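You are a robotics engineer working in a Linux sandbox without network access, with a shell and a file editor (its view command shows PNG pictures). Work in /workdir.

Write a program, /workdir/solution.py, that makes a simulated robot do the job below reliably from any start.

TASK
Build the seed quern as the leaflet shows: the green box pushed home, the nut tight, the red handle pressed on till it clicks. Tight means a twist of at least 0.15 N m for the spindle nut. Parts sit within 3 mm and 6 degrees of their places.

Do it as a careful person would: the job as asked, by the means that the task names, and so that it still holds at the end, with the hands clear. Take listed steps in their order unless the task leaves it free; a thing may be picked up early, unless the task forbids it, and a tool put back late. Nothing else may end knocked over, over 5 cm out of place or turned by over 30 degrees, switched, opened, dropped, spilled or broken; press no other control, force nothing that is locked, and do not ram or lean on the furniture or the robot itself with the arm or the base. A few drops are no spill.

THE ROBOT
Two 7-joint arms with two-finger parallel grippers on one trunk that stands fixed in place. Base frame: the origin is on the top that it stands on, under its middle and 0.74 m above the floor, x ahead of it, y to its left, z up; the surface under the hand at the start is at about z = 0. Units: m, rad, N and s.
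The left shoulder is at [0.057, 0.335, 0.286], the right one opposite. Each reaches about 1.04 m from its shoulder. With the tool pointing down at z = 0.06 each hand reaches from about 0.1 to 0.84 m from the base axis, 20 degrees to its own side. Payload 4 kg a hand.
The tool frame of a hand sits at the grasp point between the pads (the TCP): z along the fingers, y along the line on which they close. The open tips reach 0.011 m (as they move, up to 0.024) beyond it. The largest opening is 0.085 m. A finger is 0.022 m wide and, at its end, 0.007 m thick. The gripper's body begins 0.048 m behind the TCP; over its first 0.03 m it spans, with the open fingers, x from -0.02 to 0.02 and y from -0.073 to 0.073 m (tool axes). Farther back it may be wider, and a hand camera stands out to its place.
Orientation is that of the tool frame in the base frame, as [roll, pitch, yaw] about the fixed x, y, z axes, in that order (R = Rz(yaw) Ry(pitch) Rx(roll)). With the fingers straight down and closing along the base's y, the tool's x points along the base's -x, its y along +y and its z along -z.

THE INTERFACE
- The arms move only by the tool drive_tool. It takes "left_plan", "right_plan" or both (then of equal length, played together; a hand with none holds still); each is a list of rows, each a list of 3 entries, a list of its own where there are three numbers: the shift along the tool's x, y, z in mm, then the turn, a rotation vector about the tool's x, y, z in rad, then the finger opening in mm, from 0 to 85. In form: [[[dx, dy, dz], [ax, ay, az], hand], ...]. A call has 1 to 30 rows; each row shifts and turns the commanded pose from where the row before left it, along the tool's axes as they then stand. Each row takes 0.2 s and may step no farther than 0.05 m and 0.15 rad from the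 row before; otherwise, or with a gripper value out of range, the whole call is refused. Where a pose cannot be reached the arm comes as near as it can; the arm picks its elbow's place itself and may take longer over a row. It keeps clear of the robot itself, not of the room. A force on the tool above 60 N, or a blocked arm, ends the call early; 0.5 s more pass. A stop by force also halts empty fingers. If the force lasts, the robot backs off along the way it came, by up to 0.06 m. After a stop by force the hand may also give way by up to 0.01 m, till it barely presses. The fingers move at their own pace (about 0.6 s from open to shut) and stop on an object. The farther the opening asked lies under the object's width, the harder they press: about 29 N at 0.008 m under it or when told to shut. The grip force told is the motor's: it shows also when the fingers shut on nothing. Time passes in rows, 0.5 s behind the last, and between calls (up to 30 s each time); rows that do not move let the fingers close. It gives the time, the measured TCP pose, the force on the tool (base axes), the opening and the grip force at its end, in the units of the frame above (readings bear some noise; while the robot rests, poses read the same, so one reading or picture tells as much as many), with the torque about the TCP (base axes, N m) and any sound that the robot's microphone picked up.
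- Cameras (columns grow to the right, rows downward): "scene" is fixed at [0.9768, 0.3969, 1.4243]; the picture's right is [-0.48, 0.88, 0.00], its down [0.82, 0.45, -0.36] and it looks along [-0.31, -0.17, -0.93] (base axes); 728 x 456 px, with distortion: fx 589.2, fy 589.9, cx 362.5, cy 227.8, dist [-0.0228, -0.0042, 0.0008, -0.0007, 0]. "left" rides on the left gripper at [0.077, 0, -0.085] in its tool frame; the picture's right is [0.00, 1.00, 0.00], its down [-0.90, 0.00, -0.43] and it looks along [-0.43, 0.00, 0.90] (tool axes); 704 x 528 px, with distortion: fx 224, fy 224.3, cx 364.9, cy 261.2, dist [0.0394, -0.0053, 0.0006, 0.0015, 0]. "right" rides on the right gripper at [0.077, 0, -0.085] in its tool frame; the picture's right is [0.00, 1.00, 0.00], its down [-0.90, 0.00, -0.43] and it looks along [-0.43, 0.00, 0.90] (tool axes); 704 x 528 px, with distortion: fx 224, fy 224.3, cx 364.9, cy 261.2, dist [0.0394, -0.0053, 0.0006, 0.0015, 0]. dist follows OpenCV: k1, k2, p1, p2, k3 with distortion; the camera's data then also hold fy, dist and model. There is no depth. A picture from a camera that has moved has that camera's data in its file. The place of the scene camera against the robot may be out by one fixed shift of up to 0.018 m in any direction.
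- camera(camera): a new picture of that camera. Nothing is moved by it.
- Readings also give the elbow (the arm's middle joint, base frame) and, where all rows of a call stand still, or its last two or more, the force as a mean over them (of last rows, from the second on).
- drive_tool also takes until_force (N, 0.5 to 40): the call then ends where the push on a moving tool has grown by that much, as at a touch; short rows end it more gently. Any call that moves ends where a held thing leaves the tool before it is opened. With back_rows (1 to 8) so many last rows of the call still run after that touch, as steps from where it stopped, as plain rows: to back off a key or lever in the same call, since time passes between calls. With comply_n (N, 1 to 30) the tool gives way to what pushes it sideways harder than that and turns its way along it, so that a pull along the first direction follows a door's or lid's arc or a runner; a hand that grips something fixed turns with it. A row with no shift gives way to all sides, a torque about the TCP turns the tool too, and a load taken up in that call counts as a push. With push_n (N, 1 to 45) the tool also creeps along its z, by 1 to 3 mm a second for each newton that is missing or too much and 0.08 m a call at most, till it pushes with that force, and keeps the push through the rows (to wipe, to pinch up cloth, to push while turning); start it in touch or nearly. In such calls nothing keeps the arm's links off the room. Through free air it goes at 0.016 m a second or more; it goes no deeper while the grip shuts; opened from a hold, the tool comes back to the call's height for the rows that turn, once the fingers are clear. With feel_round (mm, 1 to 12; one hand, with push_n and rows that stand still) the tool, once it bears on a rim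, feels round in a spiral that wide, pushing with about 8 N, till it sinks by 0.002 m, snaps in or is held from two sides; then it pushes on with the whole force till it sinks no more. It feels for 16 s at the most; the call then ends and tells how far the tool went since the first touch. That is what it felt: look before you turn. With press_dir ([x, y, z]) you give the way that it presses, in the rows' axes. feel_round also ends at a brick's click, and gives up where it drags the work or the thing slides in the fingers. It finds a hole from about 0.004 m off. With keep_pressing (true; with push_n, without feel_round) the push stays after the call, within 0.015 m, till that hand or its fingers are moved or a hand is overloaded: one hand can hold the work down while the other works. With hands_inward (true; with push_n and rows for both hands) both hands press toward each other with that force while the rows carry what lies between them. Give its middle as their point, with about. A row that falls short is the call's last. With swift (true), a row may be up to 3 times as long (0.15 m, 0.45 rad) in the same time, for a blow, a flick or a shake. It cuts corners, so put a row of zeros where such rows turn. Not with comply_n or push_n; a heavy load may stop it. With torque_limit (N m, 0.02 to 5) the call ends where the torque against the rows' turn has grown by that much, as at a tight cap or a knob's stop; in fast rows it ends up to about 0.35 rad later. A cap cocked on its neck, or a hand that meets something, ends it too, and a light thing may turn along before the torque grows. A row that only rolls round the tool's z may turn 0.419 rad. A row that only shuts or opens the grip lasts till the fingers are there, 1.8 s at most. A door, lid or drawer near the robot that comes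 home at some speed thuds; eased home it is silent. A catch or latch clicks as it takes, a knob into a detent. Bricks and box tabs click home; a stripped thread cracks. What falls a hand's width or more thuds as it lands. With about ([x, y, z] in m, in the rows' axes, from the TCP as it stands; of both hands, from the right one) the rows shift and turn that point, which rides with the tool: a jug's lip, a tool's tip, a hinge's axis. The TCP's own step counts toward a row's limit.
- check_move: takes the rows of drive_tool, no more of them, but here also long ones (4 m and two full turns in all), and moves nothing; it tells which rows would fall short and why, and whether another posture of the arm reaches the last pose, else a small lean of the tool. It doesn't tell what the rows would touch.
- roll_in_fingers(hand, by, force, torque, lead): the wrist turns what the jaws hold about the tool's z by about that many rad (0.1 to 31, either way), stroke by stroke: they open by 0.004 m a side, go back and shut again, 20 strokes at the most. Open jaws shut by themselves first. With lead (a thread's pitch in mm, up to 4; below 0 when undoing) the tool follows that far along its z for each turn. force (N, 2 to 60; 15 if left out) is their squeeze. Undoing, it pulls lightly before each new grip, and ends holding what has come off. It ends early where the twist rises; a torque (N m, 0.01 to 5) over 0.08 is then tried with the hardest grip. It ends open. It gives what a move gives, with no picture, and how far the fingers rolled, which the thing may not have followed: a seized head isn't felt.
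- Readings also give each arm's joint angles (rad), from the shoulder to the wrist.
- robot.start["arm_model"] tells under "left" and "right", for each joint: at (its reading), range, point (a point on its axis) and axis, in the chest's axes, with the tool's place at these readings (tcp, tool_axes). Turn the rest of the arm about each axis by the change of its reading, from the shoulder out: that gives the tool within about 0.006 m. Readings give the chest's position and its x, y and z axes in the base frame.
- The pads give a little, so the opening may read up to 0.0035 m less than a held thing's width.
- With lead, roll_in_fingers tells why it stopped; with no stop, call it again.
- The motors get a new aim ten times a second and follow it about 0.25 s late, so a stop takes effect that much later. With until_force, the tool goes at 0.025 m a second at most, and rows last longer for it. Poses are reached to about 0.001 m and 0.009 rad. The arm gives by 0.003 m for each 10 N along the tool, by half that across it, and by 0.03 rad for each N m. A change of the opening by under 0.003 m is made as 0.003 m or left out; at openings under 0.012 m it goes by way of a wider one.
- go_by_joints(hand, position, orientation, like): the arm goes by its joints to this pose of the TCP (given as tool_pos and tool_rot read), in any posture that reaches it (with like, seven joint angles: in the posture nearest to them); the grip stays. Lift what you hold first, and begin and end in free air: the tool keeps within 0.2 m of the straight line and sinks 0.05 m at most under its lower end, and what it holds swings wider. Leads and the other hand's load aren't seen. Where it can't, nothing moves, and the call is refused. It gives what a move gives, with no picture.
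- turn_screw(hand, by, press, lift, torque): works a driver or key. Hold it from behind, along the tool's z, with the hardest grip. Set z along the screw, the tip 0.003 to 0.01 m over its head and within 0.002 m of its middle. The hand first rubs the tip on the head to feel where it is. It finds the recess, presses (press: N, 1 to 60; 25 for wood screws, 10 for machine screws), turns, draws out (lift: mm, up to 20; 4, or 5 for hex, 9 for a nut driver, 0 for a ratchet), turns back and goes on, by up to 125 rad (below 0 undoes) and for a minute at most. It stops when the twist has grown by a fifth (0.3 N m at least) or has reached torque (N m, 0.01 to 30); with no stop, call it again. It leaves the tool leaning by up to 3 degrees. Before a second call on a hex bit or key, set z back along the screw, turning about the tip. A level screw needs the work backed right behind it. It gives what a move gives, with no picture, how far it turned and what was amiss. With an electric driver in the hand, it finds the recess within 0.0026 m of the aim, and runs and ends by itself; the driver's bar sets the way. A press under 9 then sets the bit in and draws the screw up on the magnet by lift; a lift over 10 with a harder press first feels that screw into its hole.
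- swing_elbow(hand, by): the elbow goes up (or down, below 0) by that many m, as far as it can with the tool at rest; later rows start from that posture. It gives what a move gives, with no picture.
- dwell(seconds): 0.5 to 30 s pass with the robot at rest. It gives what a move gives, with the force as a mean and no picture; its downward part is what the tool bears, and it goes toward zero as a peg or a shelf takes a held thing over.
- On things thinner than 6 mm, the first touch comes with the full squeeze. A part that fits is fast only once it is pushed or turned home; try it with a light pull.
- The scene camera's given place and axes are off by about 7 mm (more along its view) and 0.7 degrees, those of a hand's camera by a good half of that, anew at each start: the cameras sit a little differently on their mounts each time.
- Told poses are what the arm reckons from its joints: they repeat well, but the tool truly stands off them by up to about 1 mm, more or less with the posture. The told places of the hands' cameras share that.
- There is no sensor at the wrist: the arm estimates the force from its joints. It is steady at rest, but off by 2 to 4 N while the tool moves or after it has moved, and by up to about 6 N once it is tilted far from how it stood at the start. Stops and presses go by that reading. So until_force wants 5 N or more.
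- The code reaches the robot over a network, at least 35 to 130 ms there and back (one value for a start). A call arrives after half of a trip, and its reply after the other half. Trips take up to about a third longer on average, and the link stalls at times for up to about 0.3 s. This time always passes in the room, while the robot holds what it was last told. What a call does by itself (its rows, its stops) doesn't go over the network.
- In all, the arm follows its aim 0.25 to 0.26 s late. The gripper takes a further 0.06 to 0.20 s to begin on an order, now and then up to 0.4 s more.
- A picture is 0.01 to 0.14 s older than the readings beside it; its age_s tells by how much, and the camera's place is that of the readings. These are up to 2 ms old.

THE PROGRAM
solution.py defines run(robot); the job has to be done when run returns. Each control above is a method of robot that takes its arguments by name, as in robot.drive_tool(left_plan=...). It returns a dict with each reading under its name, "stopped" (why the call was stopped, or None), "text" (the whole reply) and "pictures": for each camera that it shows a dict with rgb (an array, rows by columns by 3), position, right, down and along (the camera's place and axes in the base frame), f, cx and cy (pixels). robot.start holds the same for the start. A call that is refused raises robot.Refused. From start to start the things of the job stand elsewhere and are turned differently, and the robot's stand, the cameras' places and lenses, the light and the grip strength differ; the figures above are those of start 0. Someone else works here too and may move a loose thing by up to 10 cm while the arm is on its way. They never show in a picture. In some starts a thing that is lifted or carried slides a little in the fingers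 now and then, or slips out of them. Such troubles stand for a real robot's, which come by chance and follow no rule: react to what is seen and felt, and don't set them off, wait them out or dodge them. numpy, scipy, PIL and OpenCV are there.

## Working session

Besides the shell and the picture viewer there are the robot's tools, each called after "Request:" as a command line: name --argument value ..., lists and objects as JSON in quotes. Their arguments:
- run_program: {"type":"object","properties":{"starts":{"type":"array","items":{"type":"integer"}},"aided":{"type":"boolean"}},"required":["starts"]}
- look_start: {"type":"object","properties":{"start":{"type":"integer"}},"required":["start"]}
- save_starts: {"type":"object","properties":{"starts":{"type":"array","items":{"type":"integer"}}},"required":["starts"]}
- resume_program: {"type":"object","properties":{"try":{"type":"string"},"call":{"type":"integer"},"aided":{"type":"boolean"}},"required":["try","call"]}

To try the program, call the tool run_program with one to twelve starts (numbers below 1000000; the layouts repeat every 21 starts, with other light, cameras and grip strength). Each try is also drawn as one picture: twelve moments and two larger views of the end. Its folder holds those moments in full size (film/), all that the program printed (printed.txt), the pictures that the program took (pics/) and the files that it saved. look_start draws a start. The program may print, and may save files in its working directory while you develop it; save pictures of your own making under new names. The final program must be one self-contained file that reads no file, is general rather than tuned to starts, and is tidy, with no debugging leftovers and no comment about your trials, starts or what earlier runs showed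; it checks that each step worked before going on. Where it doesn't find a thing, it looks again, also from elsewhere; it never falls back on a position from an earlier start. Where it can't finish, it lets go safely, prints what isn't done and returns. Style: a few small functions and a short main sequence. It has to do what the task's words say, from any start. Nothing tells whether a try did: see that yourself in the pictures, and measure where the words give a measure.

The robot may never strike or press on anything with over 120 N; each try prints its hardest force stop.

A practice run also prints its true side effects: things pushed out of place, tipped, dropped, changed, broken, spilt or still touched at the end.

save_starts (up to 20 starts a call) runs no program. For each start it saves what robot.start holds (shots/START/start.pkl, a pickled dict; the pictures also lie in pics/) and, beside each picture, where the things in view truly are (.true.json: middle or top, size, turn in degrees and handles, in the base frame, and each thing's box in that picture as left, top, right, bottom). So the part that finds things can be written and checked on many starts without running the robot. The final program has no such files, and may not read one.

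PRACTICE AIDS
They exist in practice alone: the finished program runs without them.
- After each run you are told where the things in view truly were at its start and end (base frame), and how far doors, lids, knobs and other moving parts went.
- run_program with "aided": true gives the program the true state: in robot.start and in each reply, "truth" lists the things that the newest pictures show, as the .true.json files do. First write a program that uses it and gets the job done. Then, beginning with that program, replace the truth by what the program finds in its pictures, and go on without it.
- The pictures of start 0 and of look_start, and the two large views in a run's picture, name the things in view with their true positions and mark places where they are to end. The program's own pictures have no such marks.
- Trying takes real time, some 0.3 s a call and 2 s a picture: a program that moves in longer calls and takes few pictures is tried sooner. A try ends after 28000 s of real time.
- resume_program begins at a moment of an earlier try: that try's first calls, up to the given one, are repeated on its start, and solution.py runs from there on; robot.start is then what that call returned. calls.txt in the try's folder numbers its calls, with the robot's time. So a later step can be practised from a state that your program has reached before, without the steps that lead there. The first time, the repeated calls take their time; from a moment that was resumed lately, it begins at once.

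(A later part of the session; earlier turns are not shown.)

Request:
run_program --starts '[3,5,20]'

```text
start 3: the program ran to its end; ended at 137 s after 53 calls; force stops 0; side effects: none; picture: runs/016_start3/film.png
truly, at the start (base frame, m): quern base middle [0.467, -0.028, 0.026], turned -178.0 degrees; pillar middle [0.69, -0.317, 0.036], turned 66.0 degrees; pillar middle [0.586, -0.402, 0.045], turned -45.0 degrees; pillar middle [0.707, -0.379, 0.012], turned -66.0 degrees; pillar middle [0.481, -0.416, 0.045], turned -36.0 degrees; meal scoop box middle [0.45, 0.106, 0.026], turned 90.0 degrees; quern deck middle [0.49, -0.243, 0.047], turned 94.0 degrees; bed stone middle [0.432, 0.273, 0.036], turned -91.0 degrees; runner stone middle [0.586, 0.273, 0.027], turned -86.0 degrees; hopper middle [0.688, 0.113, 0.029], turned 18.0 degrees; spindle nut middle [0.655, -0.087, 0.016], turned 100.0 degrees; turning handle middle [0.576, 0.131, 0.018], turned 130.0 degrees; seed quern parts board middle [0.508, -0.053, 0.011], turned 90.0 degrees; seed quern leaflet middle [0.187, -0.031, 0.133], turned 93.0 degrees
truly, at the end (base frame, m): quern base middle [0.467, -0.028, 0.026], turned -178.0 degrees; pillar middle [0.461, -0.211, 0.033], turned 46.0 degrees; pillar middle [0.586, -0.402, 0.045], turned -45.0 degrees; pillar middle [0.707, -0.379, 0.012], turned -66.0 degrees; pillar middle [0.481, -0.416, 0.045], turned -36.0 degrees; meal scoop box middle [0.45, 0.106, 0.026], turned 90.0 degrees; quern deck middle [0.49, -0.243, 0.047], turned 94.0 degrees; bed stone middle [0.432, 0.273, 0.036], turned -91.0 degrees; runner stone middle [0.586, 0.273, 0.027], turned -86.0 degrees; hopper middle [0.688, 0.113, 0.029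], turned 18.0 degrees; spindle nut middle [0.655, -0.087, 0.016], turned 100.0 degrees; turning handle middle [0.576, 0.131, 0.018], turned 130.0 degrees; seed quern parts board middle [0.508, -0.053, 0.011], turned 90.0 degrees; seed quern leaflet middle [0.187, -0.031, 0.133], turned 93.0 degrees; sponge middle [0.365, 0.605, 0.156]; coffee bean beaker middle [0.51, 0.7, 0.18], turned -90.0 degrees
Not done: the pillar slipped out of the fingers
134/52 held pillar 0.54 [0.54,0.41,0.44,0.2] [0.01,0.55,0.01] free [-0.09,0.57,0.25] [0.2,0.3,-0.1] gap 22.0

start 5: the program ran to its end; ended at 808 s after 374 calls; force stops 0; side effects: none; picture: runs/016_start5/film.png
truly, at the start (base frame, m): quern base middle [0.487, 0.014, 0.026], turned -5.0 degrees; pillar middle [0.683, -0.216, 0.036], turned -27.0 degrees; pillar middle [0.649, -0.076, 0.045], turned -178.0 degrees; pillar middle [0.571, -0.195, 0.023], turned -95.0 degrees; pillar middle [0.664, -0.018, 0.045], turned -72.0 degrees; meal scoop box middle [0.421, 0.179, 0.026], turned -88.0 degrees; quern deck middle [0.449, -0.253, 0.047], turned -173.0 degrees; bed stone middle [0.379, 0.356, 0.036], turned 102.0 degrees; runner stone middle [0.57, 0.408, 0.027], turned -160.0 degrees; hopper middle [0.61, 0.273, 0.031], turned -25.0 degrees; spindle nut middle [0.682, 0.043, 0.014], turned 81.0 degrees; turning handle middle [0.634, 0.192, 0.018], turned 178.0 degrees; seed quern parts board middle [0.508, 0.034, 0.011], turned 89.0 degrees; seed quern leaflet middle [0.19, 0.036, 0.133], turned 87.0 degrees
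truly, at the end (base frame, m): quern base middle [0.487, 0.016, 0.026], turned -4.0 degrees; pillar middle [0.558, -0.049, 0.056], turned -4.0 degrees; pillar middle [0.409, -0.039, 0.056], turned -162.0 degrees; pillar middle [0.567, 0.07, 0.056], turned 68.0 degrees; pillar middle [0.417, 0.081, 0.056], turned -72.0 degrees; meal scoop box middle [0.487, 0.009, 0.048], turned -5.0 degrees; quern deck middle [0.488, 0.016, 0.119], turned 176.0 degrees; bed stone middle [0.487, 0.016, 0.119], turned 63.0 degrees; runner stone middle [0.487, 0.016, 0.129], turned -4.0 degrees; hopper middle [0.488, 0.016, 0.153], turned -57.0 degrees; spindle nut middle [0.488, 0.016, 0.152], turned 122.0 degrees; turning handle middle [0.532, 0.013, 0.165], turned -156.0 degrees; sponge middle [0.365, 0.705, 0.156]; coffee bean beaker middle [0.51, 0.8, 0.18], turned -90.0 degrees
803/372 confirm handle 0.55 [0.1,-0.1,-0.2] [-0.0,0.0,0.0]

start 20: the program ran to its end; ended at 864 s after 418 calls; force stops 0; side effects: none; picture: runs/016_start20/film.png
truly, at the start (base frame, m): quern base middle [0.477, 0.035, 0.026], turned 92.0 degrees; pillar middle [0.608, -0.045, 0.02], turned -147.0 degrees; pillar middle [0.674, -0.312, 0.045], turned -31.0 degrees; pillar middle [0.569, -0.269, 0.02], turned -91.0 degrees; pillar middle [0.558, -0.359, 0.045], turned 12.0 degrees; meal scoop box middle [0.453, 0.205, 0.026], turned 90.0 degrees; quern deck middle [0.423, -0.273, 0.047], turned -173.0 degrees; bed stone middle [0.366, 0.377, 0.036], turned -7.0 degrees; runner stone middle [0.53, 0.38, 0.027], turned 31.0 degrees; hopper middle [0.629, 0.208, 0.031], turned 56.0 degrees; spindle nut middle [0.351, -0.019, 0.016], turned -94.0 degrees; turning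 handle middle [0.601, -0.144, 0.018], turned -179.0 degrees; seed quern parts board middle [0.51, 0.045, 0.011], turned 90.0 degrees; seed quern leaflet middle [0.195, 0.034, 0.133], turned 89.0 degrees
truly, at the end (base frame, m): quern base middle [0.477, 0.035, 0.026], turned 92.0 degrees; pillar middle [0.42, -0.042, 0.056], turned -146.0 degrees; pillar middle [0.54, -0.038, 0.056], turned 6.0 degrees; pillar middle [0.414, 0.108, 0.056], turned 5.0 degrees; pillar middle [0.534, 0.112, 0.056], turned 59.0 degrees; meal scoop box middle [0.484, 0.035, 0.048], turned 92.0 degrees; quern deck middle [0.477, 0.035, 0.119], turned -87.0 degrees; bed stone middle [0.478, 0.035, 0.119], turned -50.0 degrees; runner stone middle [0.478, 0.035, 0.129], turned 93.0 degrees; hopper middle [0.478, 0.035, 0.153], turned 30.0 degrees; spindle nut middle [0.477, 0.035, 0.152], turned -30.0 degrees; turning handle middle [0.475, 0.08, 0.165], turned -148.0 degrees; sponge middle [0.365, 0.705, 0.156]; seed quern parts board middle [0.51, 0.045, 0.011], turned 90.0 degrees
859/416 confirm handle 0.55 [0.4,0.2,-0.5] [0.0,0.0,0.0]
```

```bash
cd /workdir && tail -5 runs/016_start3/log.txt | cut -c1-200; tail -3 runs/016_start3/replies.txt | cut -c1-700; for s in 5 20; do echo; grep -E "SLID|pushed|rolled|pressed|ODD|short|neighb|park|spotted 0.[0-3]|offered" runs/016_start$s/log.txt | cut -c1-150; grep TQ runs/016_start$s/log.txt | awk '{printf "%s:%s:%s ", $3,$4,$5}'; done
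```

```text
126/46 examined [0.57,0.68] <pillar [690.6, -317.2, 0.6] yaw 4.3 tilt 0.0> moved [-0.2,-0.1,-0.2]
126/46 grasp right <tool [691.0, -317.0, 63.0] yaw 178 lean 0> width 22 opening 46 cost 3.9
129/48 take right 0.63 [0.1,0.2,0.1]
134/52 held pillar 0.54 [0.54,0.41,0.44,0.2] [0.01,0.55,0.01] free [-0.09,0.57,0.25] [0.2,0.3,-0.1] gap 22.0
137/53 END real 121 cpu 28 
51 drive_tool {'right_plan': 5} t: 134.2 | tool_pos: [0.6901,-0.3166,0.0928] | tool_rot: [-3.138,-0.002,-0.03] | ft_force: [1.0,0.0,-1.8] | moment: [0.21,0.15,0.07] | finger_gap: 0.022 | grasp_force: 20.4 | joint angles: [-0.105,0.976,-0.291,1.028,0.258,1.169,-0.194] | elbow: [0.405,-0.3719,0.523]
52 camera {'camera': 'right'} 
53 drive_tool {'right_plan': 17} t: 137.3 | tool_pos: [0.3948,-0.1497,0.1604] | tool_rot: [3.138,-0.002,0.625] | ft_force: [0.0,0.0,1.4] | moment: [0.04,-0.19,0.09] | finger_gap: 0.012 | grasp_force: 0.0 | joint angles: [0.079,0.417,-0.555,1.934,0.29,0.867,-0.161] | elbow: [0.227,-0.3231,0.672] | stopped in row 12 (right hand): the held thing left the tool; the commanded pose is now the measured one

192/89 offered 0.56 [0.2,-0.7,-0.3] [-0.8,0.2,-0.2]
193/91 offered 0.58 [-0.1,0.5,0.3] [-0.0,0.0,-0.0]
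288/151 neighbour <handle [633.1, 158.1, 18.1] yaw 165.3 tilt 89.9> 0.39 [2.7,0.7,-1.9]
314/165 short right stopped in row 4 (right hand): the force on the tool changed by as muc [-50.9,-0.7,-9.6] [0.1,-4.9,0.4] [-0.028, 0.764, -0.731, 1.
334/173 pushed True [-0.05,1.87,0.38] [0.1, -1.5, 1.6] None
425/228 park nut <nut [475.5, 174.8, 17.0] yaw -18.6 tilt 32.1>
464/252 short left stopped in row 5 (left hand): the force on the tool changed by as much [-0.1,-0.3,-2.2] [0.0,-0.0,-0.1] [0.339, 0.693, -0.52, 1.374
473/253 rolled [-0.1,-0.7,-7.2] None 3.054
501/255 rolled [-0.3,-0.7,1.1] None 6.109
529/257 rolled [-0.8,-0.6,-0.4] None 6.109
557/259 rolled [-0.1,-0.4,0.9] None 6.109
585/261 rolled [-0.3,-0.7,1.8] None 6.109
613/263 rolled [-0.9,-0.7,0.3] None 6.109
637/265 rolled [-0.1,-0.7,1.7] the twist at the wrist rose to the torque asked for 4.224
763/349 offered 0.46 [-0.1,0.3,-1.0] [0.9,0.1,0.1]
764/351 offered 0.44 [-0.1,-0.3,0.1] [0.6,0.0,0.0]
800/369 ODD {'heard': 'snap'}
800/369 pressed 12 [0.5,0.2,-1.6] [-3.6, -2.7, 12.9] None snap
802/370 short right None [-0.2,0.1,7.8] [-0.0,-0.5,0.0] [0.398, 0.78, -0.527, 1.03, 0.367, 1.426, -0.136]
0:0.4:-0.03 1:1.1:-0.04 2:2.0:-0.01 3:2.8:0.03 4:3.6:0.1 5:4.8:0.16 6:5.6:0.2 7:6.6:0.24 8:7.6:0.24 9:8.6:0.25 10:9.6:0.17 11:10.4:0.19 12:11.8:0.09 13:12.8:0.15 14:13.7:0.06 15:14.8:0.12 15:14.8:0.07 14:14.4:-0.22 13:13.4:-0.19 12:12.3:-0.15 11:11.4:-0.16 10:10.3:-0.13 9:9.3:-0.02 8:8.3:0.04 7:7.3:0.06 6:6.4:0.02 5:5.4:-0.01 4:4.6:-0.02 3:3.6:-0.1 2:2.7:-0.2 1:1.6:-0.2 0:0.6:-0.28 -1:-0.2:-0.27 -2:-1.3:-0.28 -3:-2.4:-0.28 -4:-3.5:-0.27 -5:-4.5:-0.23 -6:-5.5:-0.24 -7:-6.5:-0.23 -8:-7.6:-0.32 -9:-8.7:-0.34 -10:-9.3:-0.34 -11:-10.6:-0.3 
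108/37 neighbour <pillar [533.8, -268.4, 21.2] yaw 6.9 tilt 89.8> 0.5 [-1.0,-4.0,-2.0]
128/48 offered 0.59 [1.1,-0.4,-0.0] [0.6,-0.1,-0.1]
130/50 offered 0.59 [-0.0,-0.4,0.2] [0.1,-0.0,-0.0]
152/62 short right stopped in row 5 (right hand): the force on the tool changed by as muc [0.2,-0.3,-10.0] [-0.1,-0.1,-0.0] [0.405, 0.665, -0.412, 1.7
189/88 offered 0.6 [-1.3,0.2,0.2] [-0.4,0.1,-0.1]
190/90 offered 0.59 [-0.0,0.8,0.4] [-0.2,0.0,-0.0]
353/193 pushed True [0.07,0.78,1.43] [4.1, -1.2, -0.8] None
449/255 short left stopped in row 5 (left hand): the force on the tool changed by as much [-0.5,-0.2,-1.9] [0.1,0.1,-0.4] [0.293, 0.66, -0.55, 1.449, 
458/256 rolled [-0.1,-0.3,-6.8] None 3.054
486/258 rolled [-0.6,-0.4,0.7] None 6.109
513/260 rolled [-0.4,-0.5,1.5] None 6.109
540/262 rolled [-0.3,-0.3,0.4] None 6.109
568/264 rolled [-0.7,-0.6,1.1] None 6.109
596/266 rolled [-1.1,-0.8,0.3] None 6.109
620/268 rolled [-0.8,-0.9,0.6] the twist at the wrist rose to the torque asked for 3.944
776/369 park handle <handle [492.5, -188.2, 18.7] yaw -69.0 tilt 90.6>
818/392 offered 0.45 [0.9,0.8,-0.9] [1.0,-0.2,-0.2]
820/394 offered 0.49 [0.1,-0.6,0.0] [0.7,-0.0,-0.0]
854/412 pressed 12 [0.6,0.9,-1.0] [-0.7, -0.3, 12.7] None 
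856/413 ODD {'heard': 'snap'}
856/413 pressed 20 [0.4,1.1,-2.0] [-3.5, -1.3, 19.9] None snap
858/414 short right None [-0.6,0.8,12.8] [0.3,-0.1,-0.0] [0.461, 0.824, -0.735, 1.051, 0.515, 1.436, -0.26]
0:0.0:-0.15 1:0.6:-0.07 2:1.7:-0.09 3:2.6:-0.17 4:3.9:-0.12 5:5.0:0.02 6:5.7:0.03 7:6.6:0.08 8:7.5:0.1 9:8.5:0.16 10:9.5:0.13 11:10.2:0.22 12:11.2:0.3 13:12.1:0.34 14:13.3:0.26 15:14.2:0.14 15:14.3:0.11 14:13.9:-0.18 13:12.8:-0.22 12:11.9:-0.14 11:11.1:-0.32 10:10.2:-0.3 9:9.4:-0.36 8:8.4:-0.41 7:7.4:-0.52 6:6.4:-0.54 5:5.5:-0.52 4:4.5:-0.52 3:3.6:-0.52 2:2.6:-0.57 1:1.5:-0.54 0:0.5:-0.57 -1:-0.6:-0.59 -2:-1.5:-0.53 -3:-2.7:-0.48 -4:-3.6:-0.46 -5:-4.8:-0.37 -6:-5.8:-0.31 -7:-6.5:-0.3 -8:-7.6:-0.26 -9:-8.8:-0.39 -10:-10.0:-0.42 -11:-10.7:-0.4 
```

View /workdir/runs/016_start3/film.png

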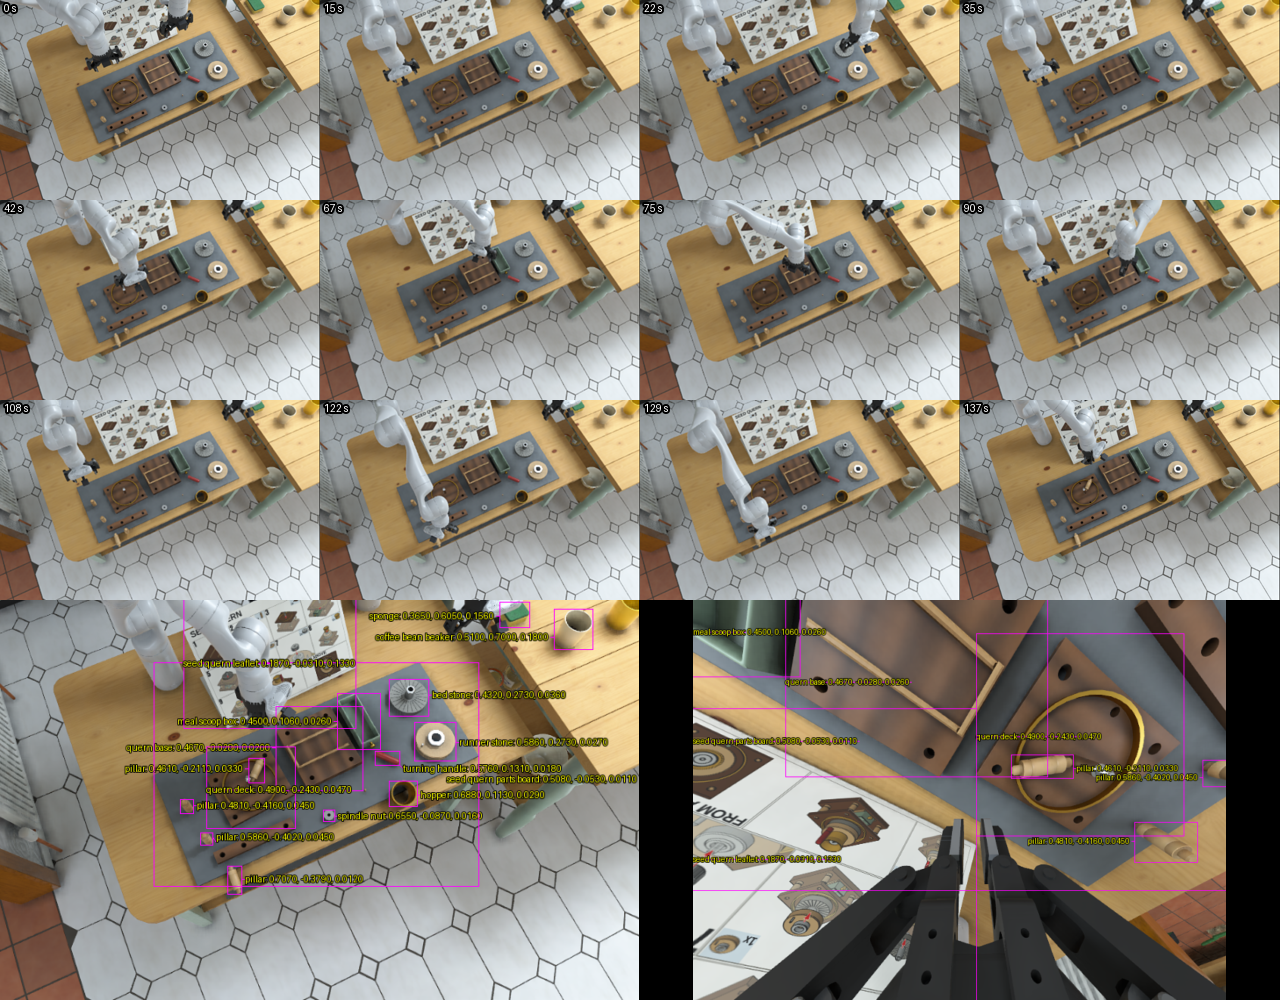

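```bash
cd /workdir && sed -n '/slide_box/,/fit_bed/p' runs/016_start5/log.txt | cut -c1-170 | tail -n +7; sed -n '/^128\/48/,/STEP/p' runs/016_start20/log.txt | cut -c1-170; grep -h "held" runs/016_start5/log.txt | cut -d' ' -f2- | awk '{k=$2; if(n[k]++<3) print}' | cut -c1-150
```

```text
292/153 take right 0.62 [-0.0,0.1,0.0]
297/157 held box 0.57 [0.57,0.48,0.43,0.42] [-0.04,0.09,-0.05] free [-0.3,0.09,-0.0] [0.0,0.1,-0.0] gap 58.1
302/159 held box 0.54 [0.54,0.46,0.38,0.34] [-0.03,0.02,-0.04] free [-0.11,0.02,-0.04] [-0.0,0.0,0.0] gap 58.1
306/161 held box 0.54 [0.54,0.46,0.39,0.36] [-0.01,-0.05,-0.01] free [-0.15,-0.05,0.03] [-0.0,0.1,-0.1] gap 58.1
306/161 quern 0.67 [-0.4,-0.6,0.4] -0.11
310/163 held box 0.53 [0.54,0.44,0.37,0.36] [-0.02,0.03,-0.02] free [-0.31,0.04,0.07] [-0.0,0.2,-0.0] gap 58.1
312/164 slid True [0.0,0.0,-0.1] [-0.4, 0.3, -0.3] None
314/165 short right stopped in row 4 (right hand): the force on the tool changed by as muc [-50.9,-0.7,-9.6] [0.1,-4.9,0.4] [-0.028, 0.764, -0.731, 1.758, 0.73, 1.018, 0.
314/165 slid False [-0.3,-53.9,4.8] [0.5, 1.1, 1.0] stopped in row 4 (right hand): the force on the tool changed by as much as was asked; the commanded pose now lies on t
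319/166 slid True [-0.1,-0.3,0.3] [0.9, -0.1, 1.3] None
320/167 slid True [-0.2,0.4,0.5] [1.7, -0.2, 2.0] None
334/173 pushed True [-0.05,1.87,0.38] [0.1, -1.5, 1.6] None
340/176 quern 0.67 [-0.5,2.9,-0.3] 0.71
340/177 confirm box 0.47 [0.4,-0.4,0.4] [-0.0,-0.0,-0.6]
340/177 STEP fit_bed_stone
128/48 offered 0.59 [1.1,-0.4,-0.0] [0.6,-0.1,-0.1]
130/50 offered 0.59 [-0.0,-0.4,0.2] [0.1,-0.0,-0.0]
147/57 held pillar 0.5 [0.52,0.53,0.39,0.19] [0.1,0.02,0.09] free [-0.57,0.07,1.54] [-0.1,1.0,0.2] gap 21.5
147/57 quern 0.8 [-0.2,0.6,0.3] 0.01
149/60 held pillar 0.53 [0.54,0.38,0.36,0.25] [0.05,0.03,0.03] free [-0.08,0.04,0.56] [-0.1,0.6,0.1] gap 21.5
149/60 quern 0.83 [0.1,-0.1,-0.2] -0.09
150/61 above [-0.0,-0.1,14.0] tilt 0.12
152/62 short right stopped in row 5 (right hand): the force on the tool changed by as muc [0.2,-0.3,-10.0] [-0.1,-0.1,-0.0] [0.405, 0.665, -0.412, 1.749, 0.353, 0.805, -0
152/62 lowered [-0.0,0.2,9.0] [0.3, -0.7, -0.3]
155/65 held pillar 0.53 [0.54,0.36,0.38,0.18] [0.05,0.02,0.06] free [-0.17,0.03,0.45] [-0.1,0.1,0.0] gap 21.5
155/65 quern 0.8 [-0.0,0.1,0.2] 0.07
158/68 held pillar 0.55 [0.56,0.35,0.35,0.24] [0.02,0.01,0.02] free [-0.19,0.02,0.39] [-0.0,0.2,0.0] gap 21.5
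158/68 quern 0.83 [-0.1,0.1,-0.1] -0.04
159/69 above [0.4,-0.2,14.2] tilt 0.09
161/70 lowered [0.2,0.5,0.5] [-0.7, -1.0, 4.1]
164/73 confirm pillar 0.7 [0.2,0.3,-0.1] [-0.0,-0.0,-0.0]
164/73 STEP fit_pillar
held pillar 0.42 [0.44,0.22,0.34,0.16] [-0.11,0.03,-0.1] free [-0.29,0.03,-0.1] [-0.1,0.1,-0.0] gap 22.1
held pillar 0.4 [0.41,0.25,0.37,0.12] [-0.03,0.01,-0.02] free [-0.39,0.02,0.44] [-0.0,0.2,0.0] gap 22.1
held pillar 0.48 [0.48,0.24,0.32,0.2] [-0.01,0.02,-0.01] free [-0.23,0.02,0.35] [-0.0,0.3,0.0] gap 22.1
held deck 0.74 [0.74,0.74,0.47,0.44] [0.04,-0.67,-0.06] free [0.07,-0.67,-0.09] [-0.1,0.0,0.2] gap 13.9
held deck 0.68 [0.68,0.68,0.46,0.43] [0.05,-0.04,-0.02] free [0.08,-0.04,-0.05] [-0.0,-0.0,0.0] gap 13.9
held deck 0.71 [0.71,0.71,0.48,0.43] [-0.01,-0.04,-0.02] free [-0.0,-0.05,-0.02] [-0.0,-0.0,-0.0] gap 13.9
held box 0.57 [0.57,0.48,0.43,0.42] [-0.04,0.09,-0.05] free [-0.3,0.09,-0.0] [0.0,0.1,-0.0] gap 58.1
held box 0.54 [0.54,0.46,0.38,0.34] [-0.03,0.02,-0.04] free [-0.11,0.02,-0.04] [-0.0,0.0,0.0] gap 58.1
held box 0.54 [0.54,0.46,0.39,0.36] [-0.01,-0.05,-0.01] free [-0.15,-0.05,0.03] [-0.0,0.1,-0.1] gap 58.1
held bed stone 0.69 [0.69,0.53,0.41,0.18] [-0.02,-0.25,-0.12] free [0.01,-0.25,-0.26] [0.0,0.1,0.0] gap 25.2
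held bed stone 0.57 [0.56,0.49,0.49,0.14] [0.11,-0.06,-0.07] free [0.11,-0.05,-0.13] [0.1,0.7,-0.1] gap 25.2
held bed stone 0.63 [0.63,0.52,0.51,0.19] [0.04,0.04,-0.05] free [-0.02,0.03,-0.02] [0.0,0.6,-0.0] gap 25.2
held runner 0.71 [0.71,0.71,0.37,0.34] [-0.16,0.01,-0.08] free [-0.19,0.01,-0.08] [0.0,-0.1,0.2] gap 48.0
held runner 0.67 [0.67,0.67,0.34,0.32] [-0.01,-0.03,0.01] free [-0.01,-0.03,0.02] [0.0,-0.0,-0.0] gap 48.0
held runner 0.67 [0.68,0.68,0.35,0.34] [-0.02,0.0,-0.01] free [-0.03,0.0,0.0] [0.0,-0.0,-0.0] gap 48.0
held nut 0.48 [0.48,0.47,0.45,0.05] [0.01,-0.08,0.01] free [0.27,-0.0,-0.0] [-0.0,-0.6,-0.0] gap 29.5
held nut 0.5 [0.5,0.51,0.5,0.06] [-0.06,0.08,-0.03] free [-0.57,0.11,0.47] [0.0,-1.5,0.4] gap 29.5
held nut 0.57 [0.57,0.57,0.23,0.24] [-0.04,-0.11,-0.01] free [-1.12,-0.16,1.25] [0.0,-1.2,0.0] gap 29.5
held hopper 0.69 [0.7,0.7,0.27,0.18] [-0.18,0.35,-0.11] free [-0.44,0.33,0.09] [0.0,-0.5,0.0] gap 67.2
held hopper 0.69 [0.7,0.7,0.26,0.11] [-0.07,-0.01,-0.0] free [-0.31,-0.02,0.23] [0.1,-0.4,0.0] gap 67.2
held hopper 0.7 [0.7,0.7,0.2,0.22] [-0.04,-0.02,0.02] free [-0.29,-0.02,0.26] [0.0,-0.4,0.0] gap 67.2
held handle 0.52 [0.52,0.51,0.29,-0.07] [0.02,-0.56,0.02] free [-0.06,-0.54,0.21] [-0.0,0.0,-0.2] gap 17.3
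held handle 0.46 [0.46,0.41,0.23,0.23] [0.0,0.17,0.01] free [-0.13,-0.1,0.26] [0.0,-0.1,0.1] gap 17.3
held handle 0.41 [0.46,0.34,0.36,0.31] [0.02,-0.09,0.01] free [-0.08,-0.13,-1.45] [-0.0,1.4,0.0] gap 17.5
```

```bash
cd /workdir && wc -l src/*.py && cat src/00_head.py src/10_shapes.py src/15_things.py
```

```text
   83 src/00_head.py
  132 src/10_shapes.py
   70 src/15_things.py
  167 src/20_view.py
  195 src/30_find.py
  136 src/50_arm.py
  209 src/60_bench.py
  258 src/70_grasp.py
  168 src/80_job.py
   46 src/90_dev.py
 1464 total
"""Builds the seed quern. Lengths are in mm, poses are 4x4 matrices, angles are in degrees."""
import functools
import itertools

import cv2
import numpy as np
from scipy.ndimage import distance_transform_edt
from scipy.spatial import KDTree
from scipy.spatial.transform import Rotation

inv = np.linalg.inv
norm = np.linalg.norm
UP = np.array([0.0, 0.0, 1.0])


class Trouble(Exception):
    """A step did not work out."""


# ---------------------------------------------------------------- poses

def pose(p=(0, 0, 0), turn=(0, 0, 0)):
    """Pose from a place and a rotation vector."""
    T = np.eye(4)
    T[:3, :3] = Rotation.from_rotvec(np.array(turn, float), degrees=True).as_matrix()
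    T[:3, 3] = p
    return T


def shift(x=0, y=0, z=0):
    return pose((x, y, z))


def spin(angle):
    return pose(turn=(0, 0, angle))


def carry(T, points):
    return np.asarray(points, float) @ T[:3, :3].T + T[:3, 3]


def turn_of(T):
    return Rotation.from_matrix(T[:3, :3]).as_rotvec(degrees=True)


def wrap(angle):
    return (angle + 180) % 360 - 180


def bearing(v):
    return np.degrees(np.arctan2(v[1], v[0]))


def angle_between(a, b):
    return np.degrees(np.arctan2(norm(np.cross(a, b)), np.dot(a, b)))


def unit(v):
    return np.asarray(v) / max(norm(v), 1e-9)


def swing(a, b):
    """The shortest rotation vector that takes direction a to direction b."""
    return unit(np.cross(a, b)) * angle_between(a, b)


def turned_about(point, turn):
    return pose(point, turn) @ pose(-np.asarray(point))


FINGERS_DOWN = pose(turn=(0, 180, 0))


def tool_at(p, yaw, lean=(0, 0, 0)):
    """Tool pose with the fingers down; at yaw 0 the camera looks ahead."""
    return pose(p, lean) @ spin(yaw) @ FINGERS_DOWN


def split_tool(T):
    """The place, yaw and lean that tool_at makes T from."""
    lean = swing(-UP, T[:3, 2])
    return T[:3, 3].copy(), bearing((pose(turn=-lean) @ T @ FINGERS_DOWN)[:3, 0]), lean



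# ---------------------------------------------------------------- shapes

def line(a, b):
    """Points along a straight edge, each followed by the edge's direction."""
    length = norm(b - a)
    count = int(np.clip(length / 2.5, 2, 40))
    t = (np.arange(count)[:, None] + 0.5) / count
    return np.hstack([a + t * (b - a), np.tile((b - a) / length, (count, 1))])


def circle(r, z, x=0, y=0):
    a = np.linspace(0, 2 * np.pi, int(np.clip(3 * r, 20, 100)), endpoint=False)
    c, s = np.cos(a), np.sin(a)
    return np.c_[x + r * c, y + r * s, z + 0 * a, -s, c, 0 * a]


def carry_edges(T, edges):
    return np.hstack([carry(T, edges[:, :3]), edges[:, 3:] @ T[:3, :3].T])


class Block:
    def __init__(self, x, y, z, at=np.eye(4)):
        spans = np.array([x, y, z], float)
        self.back, self.half = inv(at @ pose(spans.mean(1))), np.ptp(spans, axis=1) / 2
        corners = itertools.combinations(np.array(list(itertools.product(*spans))), 2)
        self.wire = carry_edges(at, np.vstack([line(a, b) for a, b in corners if np.count_nonzero(a - b) == 1]))

    def distance(self, points):
        x, y, z = (np.abs(carry(self.back, points)) - self.half).T
        outside = np.sqrt(np.maximum(x, 0) ** 2 + np.maximum(y, 0) ** 2 + np.maximum(z, 0) ** 2)
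        return outside + np.minimum(np.maximum(np.maximum(x, y), z), 0)

    def edges(self, eye):
        return self.wire


class Tray(Block):
    """A block that is hollow and open at the top."""

    def __init__(self, x, y, z, wall):
        super().__init__(x, y, z)
        self.hollow = Block(np.add(x, (wall, -wall)), np.add(y, (wall, -wall)), (z[0] + wall, z[1] + 50))
        mouth = Block(np.add(x, (wall, -wall)), np.add(y, (wall, -wall)), z).wire
        self.wire = np.vstack([self.wire, mouth[mouth[:, 2] == z[1]]])

    def distance(self, points):
        return np.maximum(super().distance(points), -self.hollow.distance(points))


class Lathe:
    """A turned body, given by its profile of (radius, height) corners."""
    CELL = 0.2

    def __init__(self, *profile, at=np.eye(4)):
        self.profile, self.at, self.back = np.array(profile, float), at, inv(at)
        self.wire = carry_edges(at, np.vstack([circle(r, z) for r, z in profile if r > 0]))
        self.origin = np.array([0, self.profile[:, 1].min() - 30])
        cells = np.int32(np.round((self.profile - self.origin) / self.CELL))
        solid = cv2.fillPoly(np.zeros(cells.max(0)[::-1] + 150, np.uint8), [cells], 1)
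        self.field = (distance_transform_edt(1 - solid) - distance_transform_edt(solid) + solid) * self.CELL

    def distance(self, points):
        x, y, z = carry(self.back, points).T
        cell = np.array([z - self.origin[1], np.hypot(x, y)]) / self.CELL
        near = np.clip(cell, 0, np.array(self.field.shape)[:, None] - 1)
        return self.field[tuple(np.int32(near + 0.5))] + np.hypot(*(cell - near)) * self.CELL

    def edges(self, eye):
        """The rims, and the flanks as they are seen from the eye."""
        x, y, z = carry(self.back, eye)
        found = [self.wire]
        for (r0, z0), (r1, z1) in zip(self.profile, self.profile[1:]):
            if z1 > z0 + 3:
                cosine = (r0 + (r1 - r0) * (z - z0) / (z1 - z0)) / max(np.hypot(x, y), 1e-6)
                for side in (-1, 1) if abs(cosine) < 1 else ():
                    T = self.at @ spin(bearing((x, y)) + side * np.degrees(np.arccos(cosine)))
                    found.append(line(*carry(T, [(r0, 0, z0), (r1, 0, z1)])))
        return np.vstack(found)


class Shape:
    """Blocks and turned bodies, with further edges (holes, grooves) marked on them."""

    def __init__(self, *pieces, marks=()):
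        self.pieces, self.marks = pieces, list(marks)
        self.wire = np.vstack([piece.wire for piece in pieces])[:, :3]
        self.middle = (self.wire.min(0) + self.wire.max(0)) / 2
        self.radius = norm(self.wire - self.middle, axis=1).max()

    def distance(self, points):
        return np.min([piece.distance(points) for piece in self.pieces], axis=0)

    def edges(self, eye):
        return np.vstack([piece.edges(eye) for piece in self.pieces] + self.marks)


class Body:
    """A shape that stands somewhere."""

    def __init__(self, shape, T, name=""):
        self.shape, self.T, self.name = shape, T, name

    def at(self, T):
        return Body(self.shape, T, self.name)

    @property
    def middle(self):
        return carry(self.T, self.shape.middle)

    @property
    def wire(self):
        return carry(self.T, self.shape.wire)

    def distance(self, points, far=30):
        """Signed distances of the points; those beyond far are not told exactly."""
        local = carry(inv(self.T), points)
        found = np.sqrt(((local - self.shape.middle) ** 2) @ np.ones(3)) - self.shape.radius
        near = found < far
        if near.any():
            found[near] = self.shape.distance(local[near])
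        return found


def clearance(movers, others, far=30):
    """The smallest gap between two groups of bodies, up to far."""
    gap = far
    for a, b in itertools.product(movers, others):
        if norm(a.middle - b.middle) < a.shape.radius + b.shape.radius + gap:
            gap = min(gap, a.distance(b.wire, gap).min(), b.distance(a.wire, gap).min())
    return gap


# ---------------------------------------------------------------- the things of the job

BOARD_TOP = 9
CORNERS = [(75, 60), (-75, 60), (-75, -60), (75, -60)]
PIN = shift(45, 0, 20)
THREAD_PITCH = 1.25

SHAPES = {
    "board": Shape(Block((-420, 420), (-170, 170), (0, BOARD_TOP)), Block((-349, -129), (-142, -110), (9, 22)),
                   Block((83, 89), (-127, -121), (9, 23)), marks=[circle(6.7, 22, x, -126) for x in range(-329, -148, 60)]),
    "leaflet": Shape(Block((-212, 212), (0, 308), (-3, 0))),
    "base": Shape(Block((-95, 95), (-85, 85), (0, 22)), Block((-37, 37), (76, 83), (22, 32)),
                  Block((-37, -29.8), (-75, 76), (22, 28)), Block((29.8, 37), (-75, 76), (22, 28)),
                  marks=[circle(6.5, 22, x, y) for x, y in CORNERS]),
    "pillar": Shape(Lathe((0, 0), (4, 0), (6, 2), (6, 11), (11, 11), (11, 61), (6, 61), (6, 70), (4, 72), (0, 72))),
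    "deck": Shape(Block((-95, 95), (-80, 80), (0, 12)), Lathe((69.4, 12), (69.4, 21), (73.7, 21), (73.7, 12)),
                  Lathe((0, 12), (7, 12), (7, 60.5), (3.8, 63), (3.8, 76), (0, 76)),
                  marks=[circle(6.7, 12, x, y) for x, y in CORNERS] + [circle(4.8, 12, 0, y) for y in (-62.5, 62.5)]),
    "box": Shape(Tray((-29, 29), (-75, 75), (0, 34), 4),
                 Lathe((0, 0), (3, 0), (3, 11), (8, 11), (8, 16), (0, 16), at=pose((0, -75, 19), (90, 0, 0)))),
    "bed stone": Shape(Lathe((7.4, 0), (55, 0), (55, 18), (13, 18), (13, 51.4), (11.4, 53), (7.4, 53))),
    "runner": Shape(Lathe((13.5, 0), (55, 0), (55, 18), (53, 20), (24, 20), (24, 31.5), (22.5, 33), (13.5, 33)),
                    Lathe((0, 0), (3, 0), (3, 15.5), (0, 15.5), at=PIN)),
    "nut": Shape(Lathe((4.1, 0), (15, 0), (15, 12), (14, 13), (4.1, 13))),
    "hopper": Shape(Lathe((25, 0), (28.7, 0), (28.7, 25.5), (34, 44), (31, 44), (25, 25.5))),
    "handle": Shape(Lathe((0, 0), (9, 0), (9, 64), (5.3, 68), (0, 68)), marks=[circle(9, 17), circle(4, 0)]),
}
RUNWAY = Shape(Block((-45, 45), (-270, -85), (0, 150)))  # where the box passes on its way into the base
TABLE = Body(Shape(Block((-1500, 1500), (-1500, 1500), (-50, 0))), np.eye(4), "table")

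# Ways to take each part, the best first: the point between the pads, the width there, how far the fingertips
# go past that point, and the part's axis along which the fingers close (None: across its z axis).
GRIPS = {
    "pillar": [((0, 0, 50), 22, 12, None)],
    "lying pillar": [((0, 0, z), 22, 8, None) for z in (23, 49, 36)] + [((0, 0, 36), 72, 7, 2)],
    "deck": [((0, 0, 45), 14, 15, None)],
    "box": [((x, y, 24), width, 10, 0) for y in (-58, 0) for x, width in ((0, 58), (27, 4), (-27, 4))],
    "bed stone": [((0, 0, 40), 26, 12, None)],
    "runner": [((0, 0, 27), 48, 4.5, None)],
    "nut": [((0, 0, 7), 30, 4, None)],
    "hopper": [((0, 0, 43), 68, 13, None)],
    "handle": [((0, 0, 58), 18, 10, None)],
    "lying handle": [((0, 0, z), 18, 6, None) for z in (24, 14, 32, 44, 54)] + [((0, 0, 34), 68, 6, 2)],
}


def lying(part):
    return part.name in ("pillar", "handle") and bool(abs(part.T[2, 2]) < 0.7)


def fingertip(opening):
    """How far the fingertips reach beyond the TCP."""
    return np.sqrt(57.5 ** 2 - (opening / 2 - 5.5) ** 2) - 33


@functools.lru_cache(None)
def gripper(opening):
    """Pads, links, palm, wrist and camera in the tool frame."""
    pad, tip = opening / 2, fingertip(opening)
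    knuckle, heel, root, crank = np.array([(pad + 8, tip - 44), (pad + 26, tip - 51), (13, -78), (61, -63 - 0.28 * opening)])
    pieces = []
    for side in (spin(0), spin(180)):
        pieces += [Block((-11, 11), (pad, pad + 8), (tip - 20, tip), side),
                   Block((-11, 11), (pad, pad + 14), (tip - 40, tip - 20), side)]
        pieces += [Block((-half, half), (-6, norm(b - a) + 6), (-6, 6), side @ pose((0, *a), (bearing(b - a), 0, 0)))
                   for a, b, half in ((knuckle, root, 20), (knuckle, heel, 9), (heel, crank, 9))]
    return Shape(*pieces, Block((-20, 20), (-38, 38), (-78, -48)), Block((-48, 48), (-48, 48), (-250, -78)),
                 Block((48, 100), (-24, 24), (-125, -72)))
```

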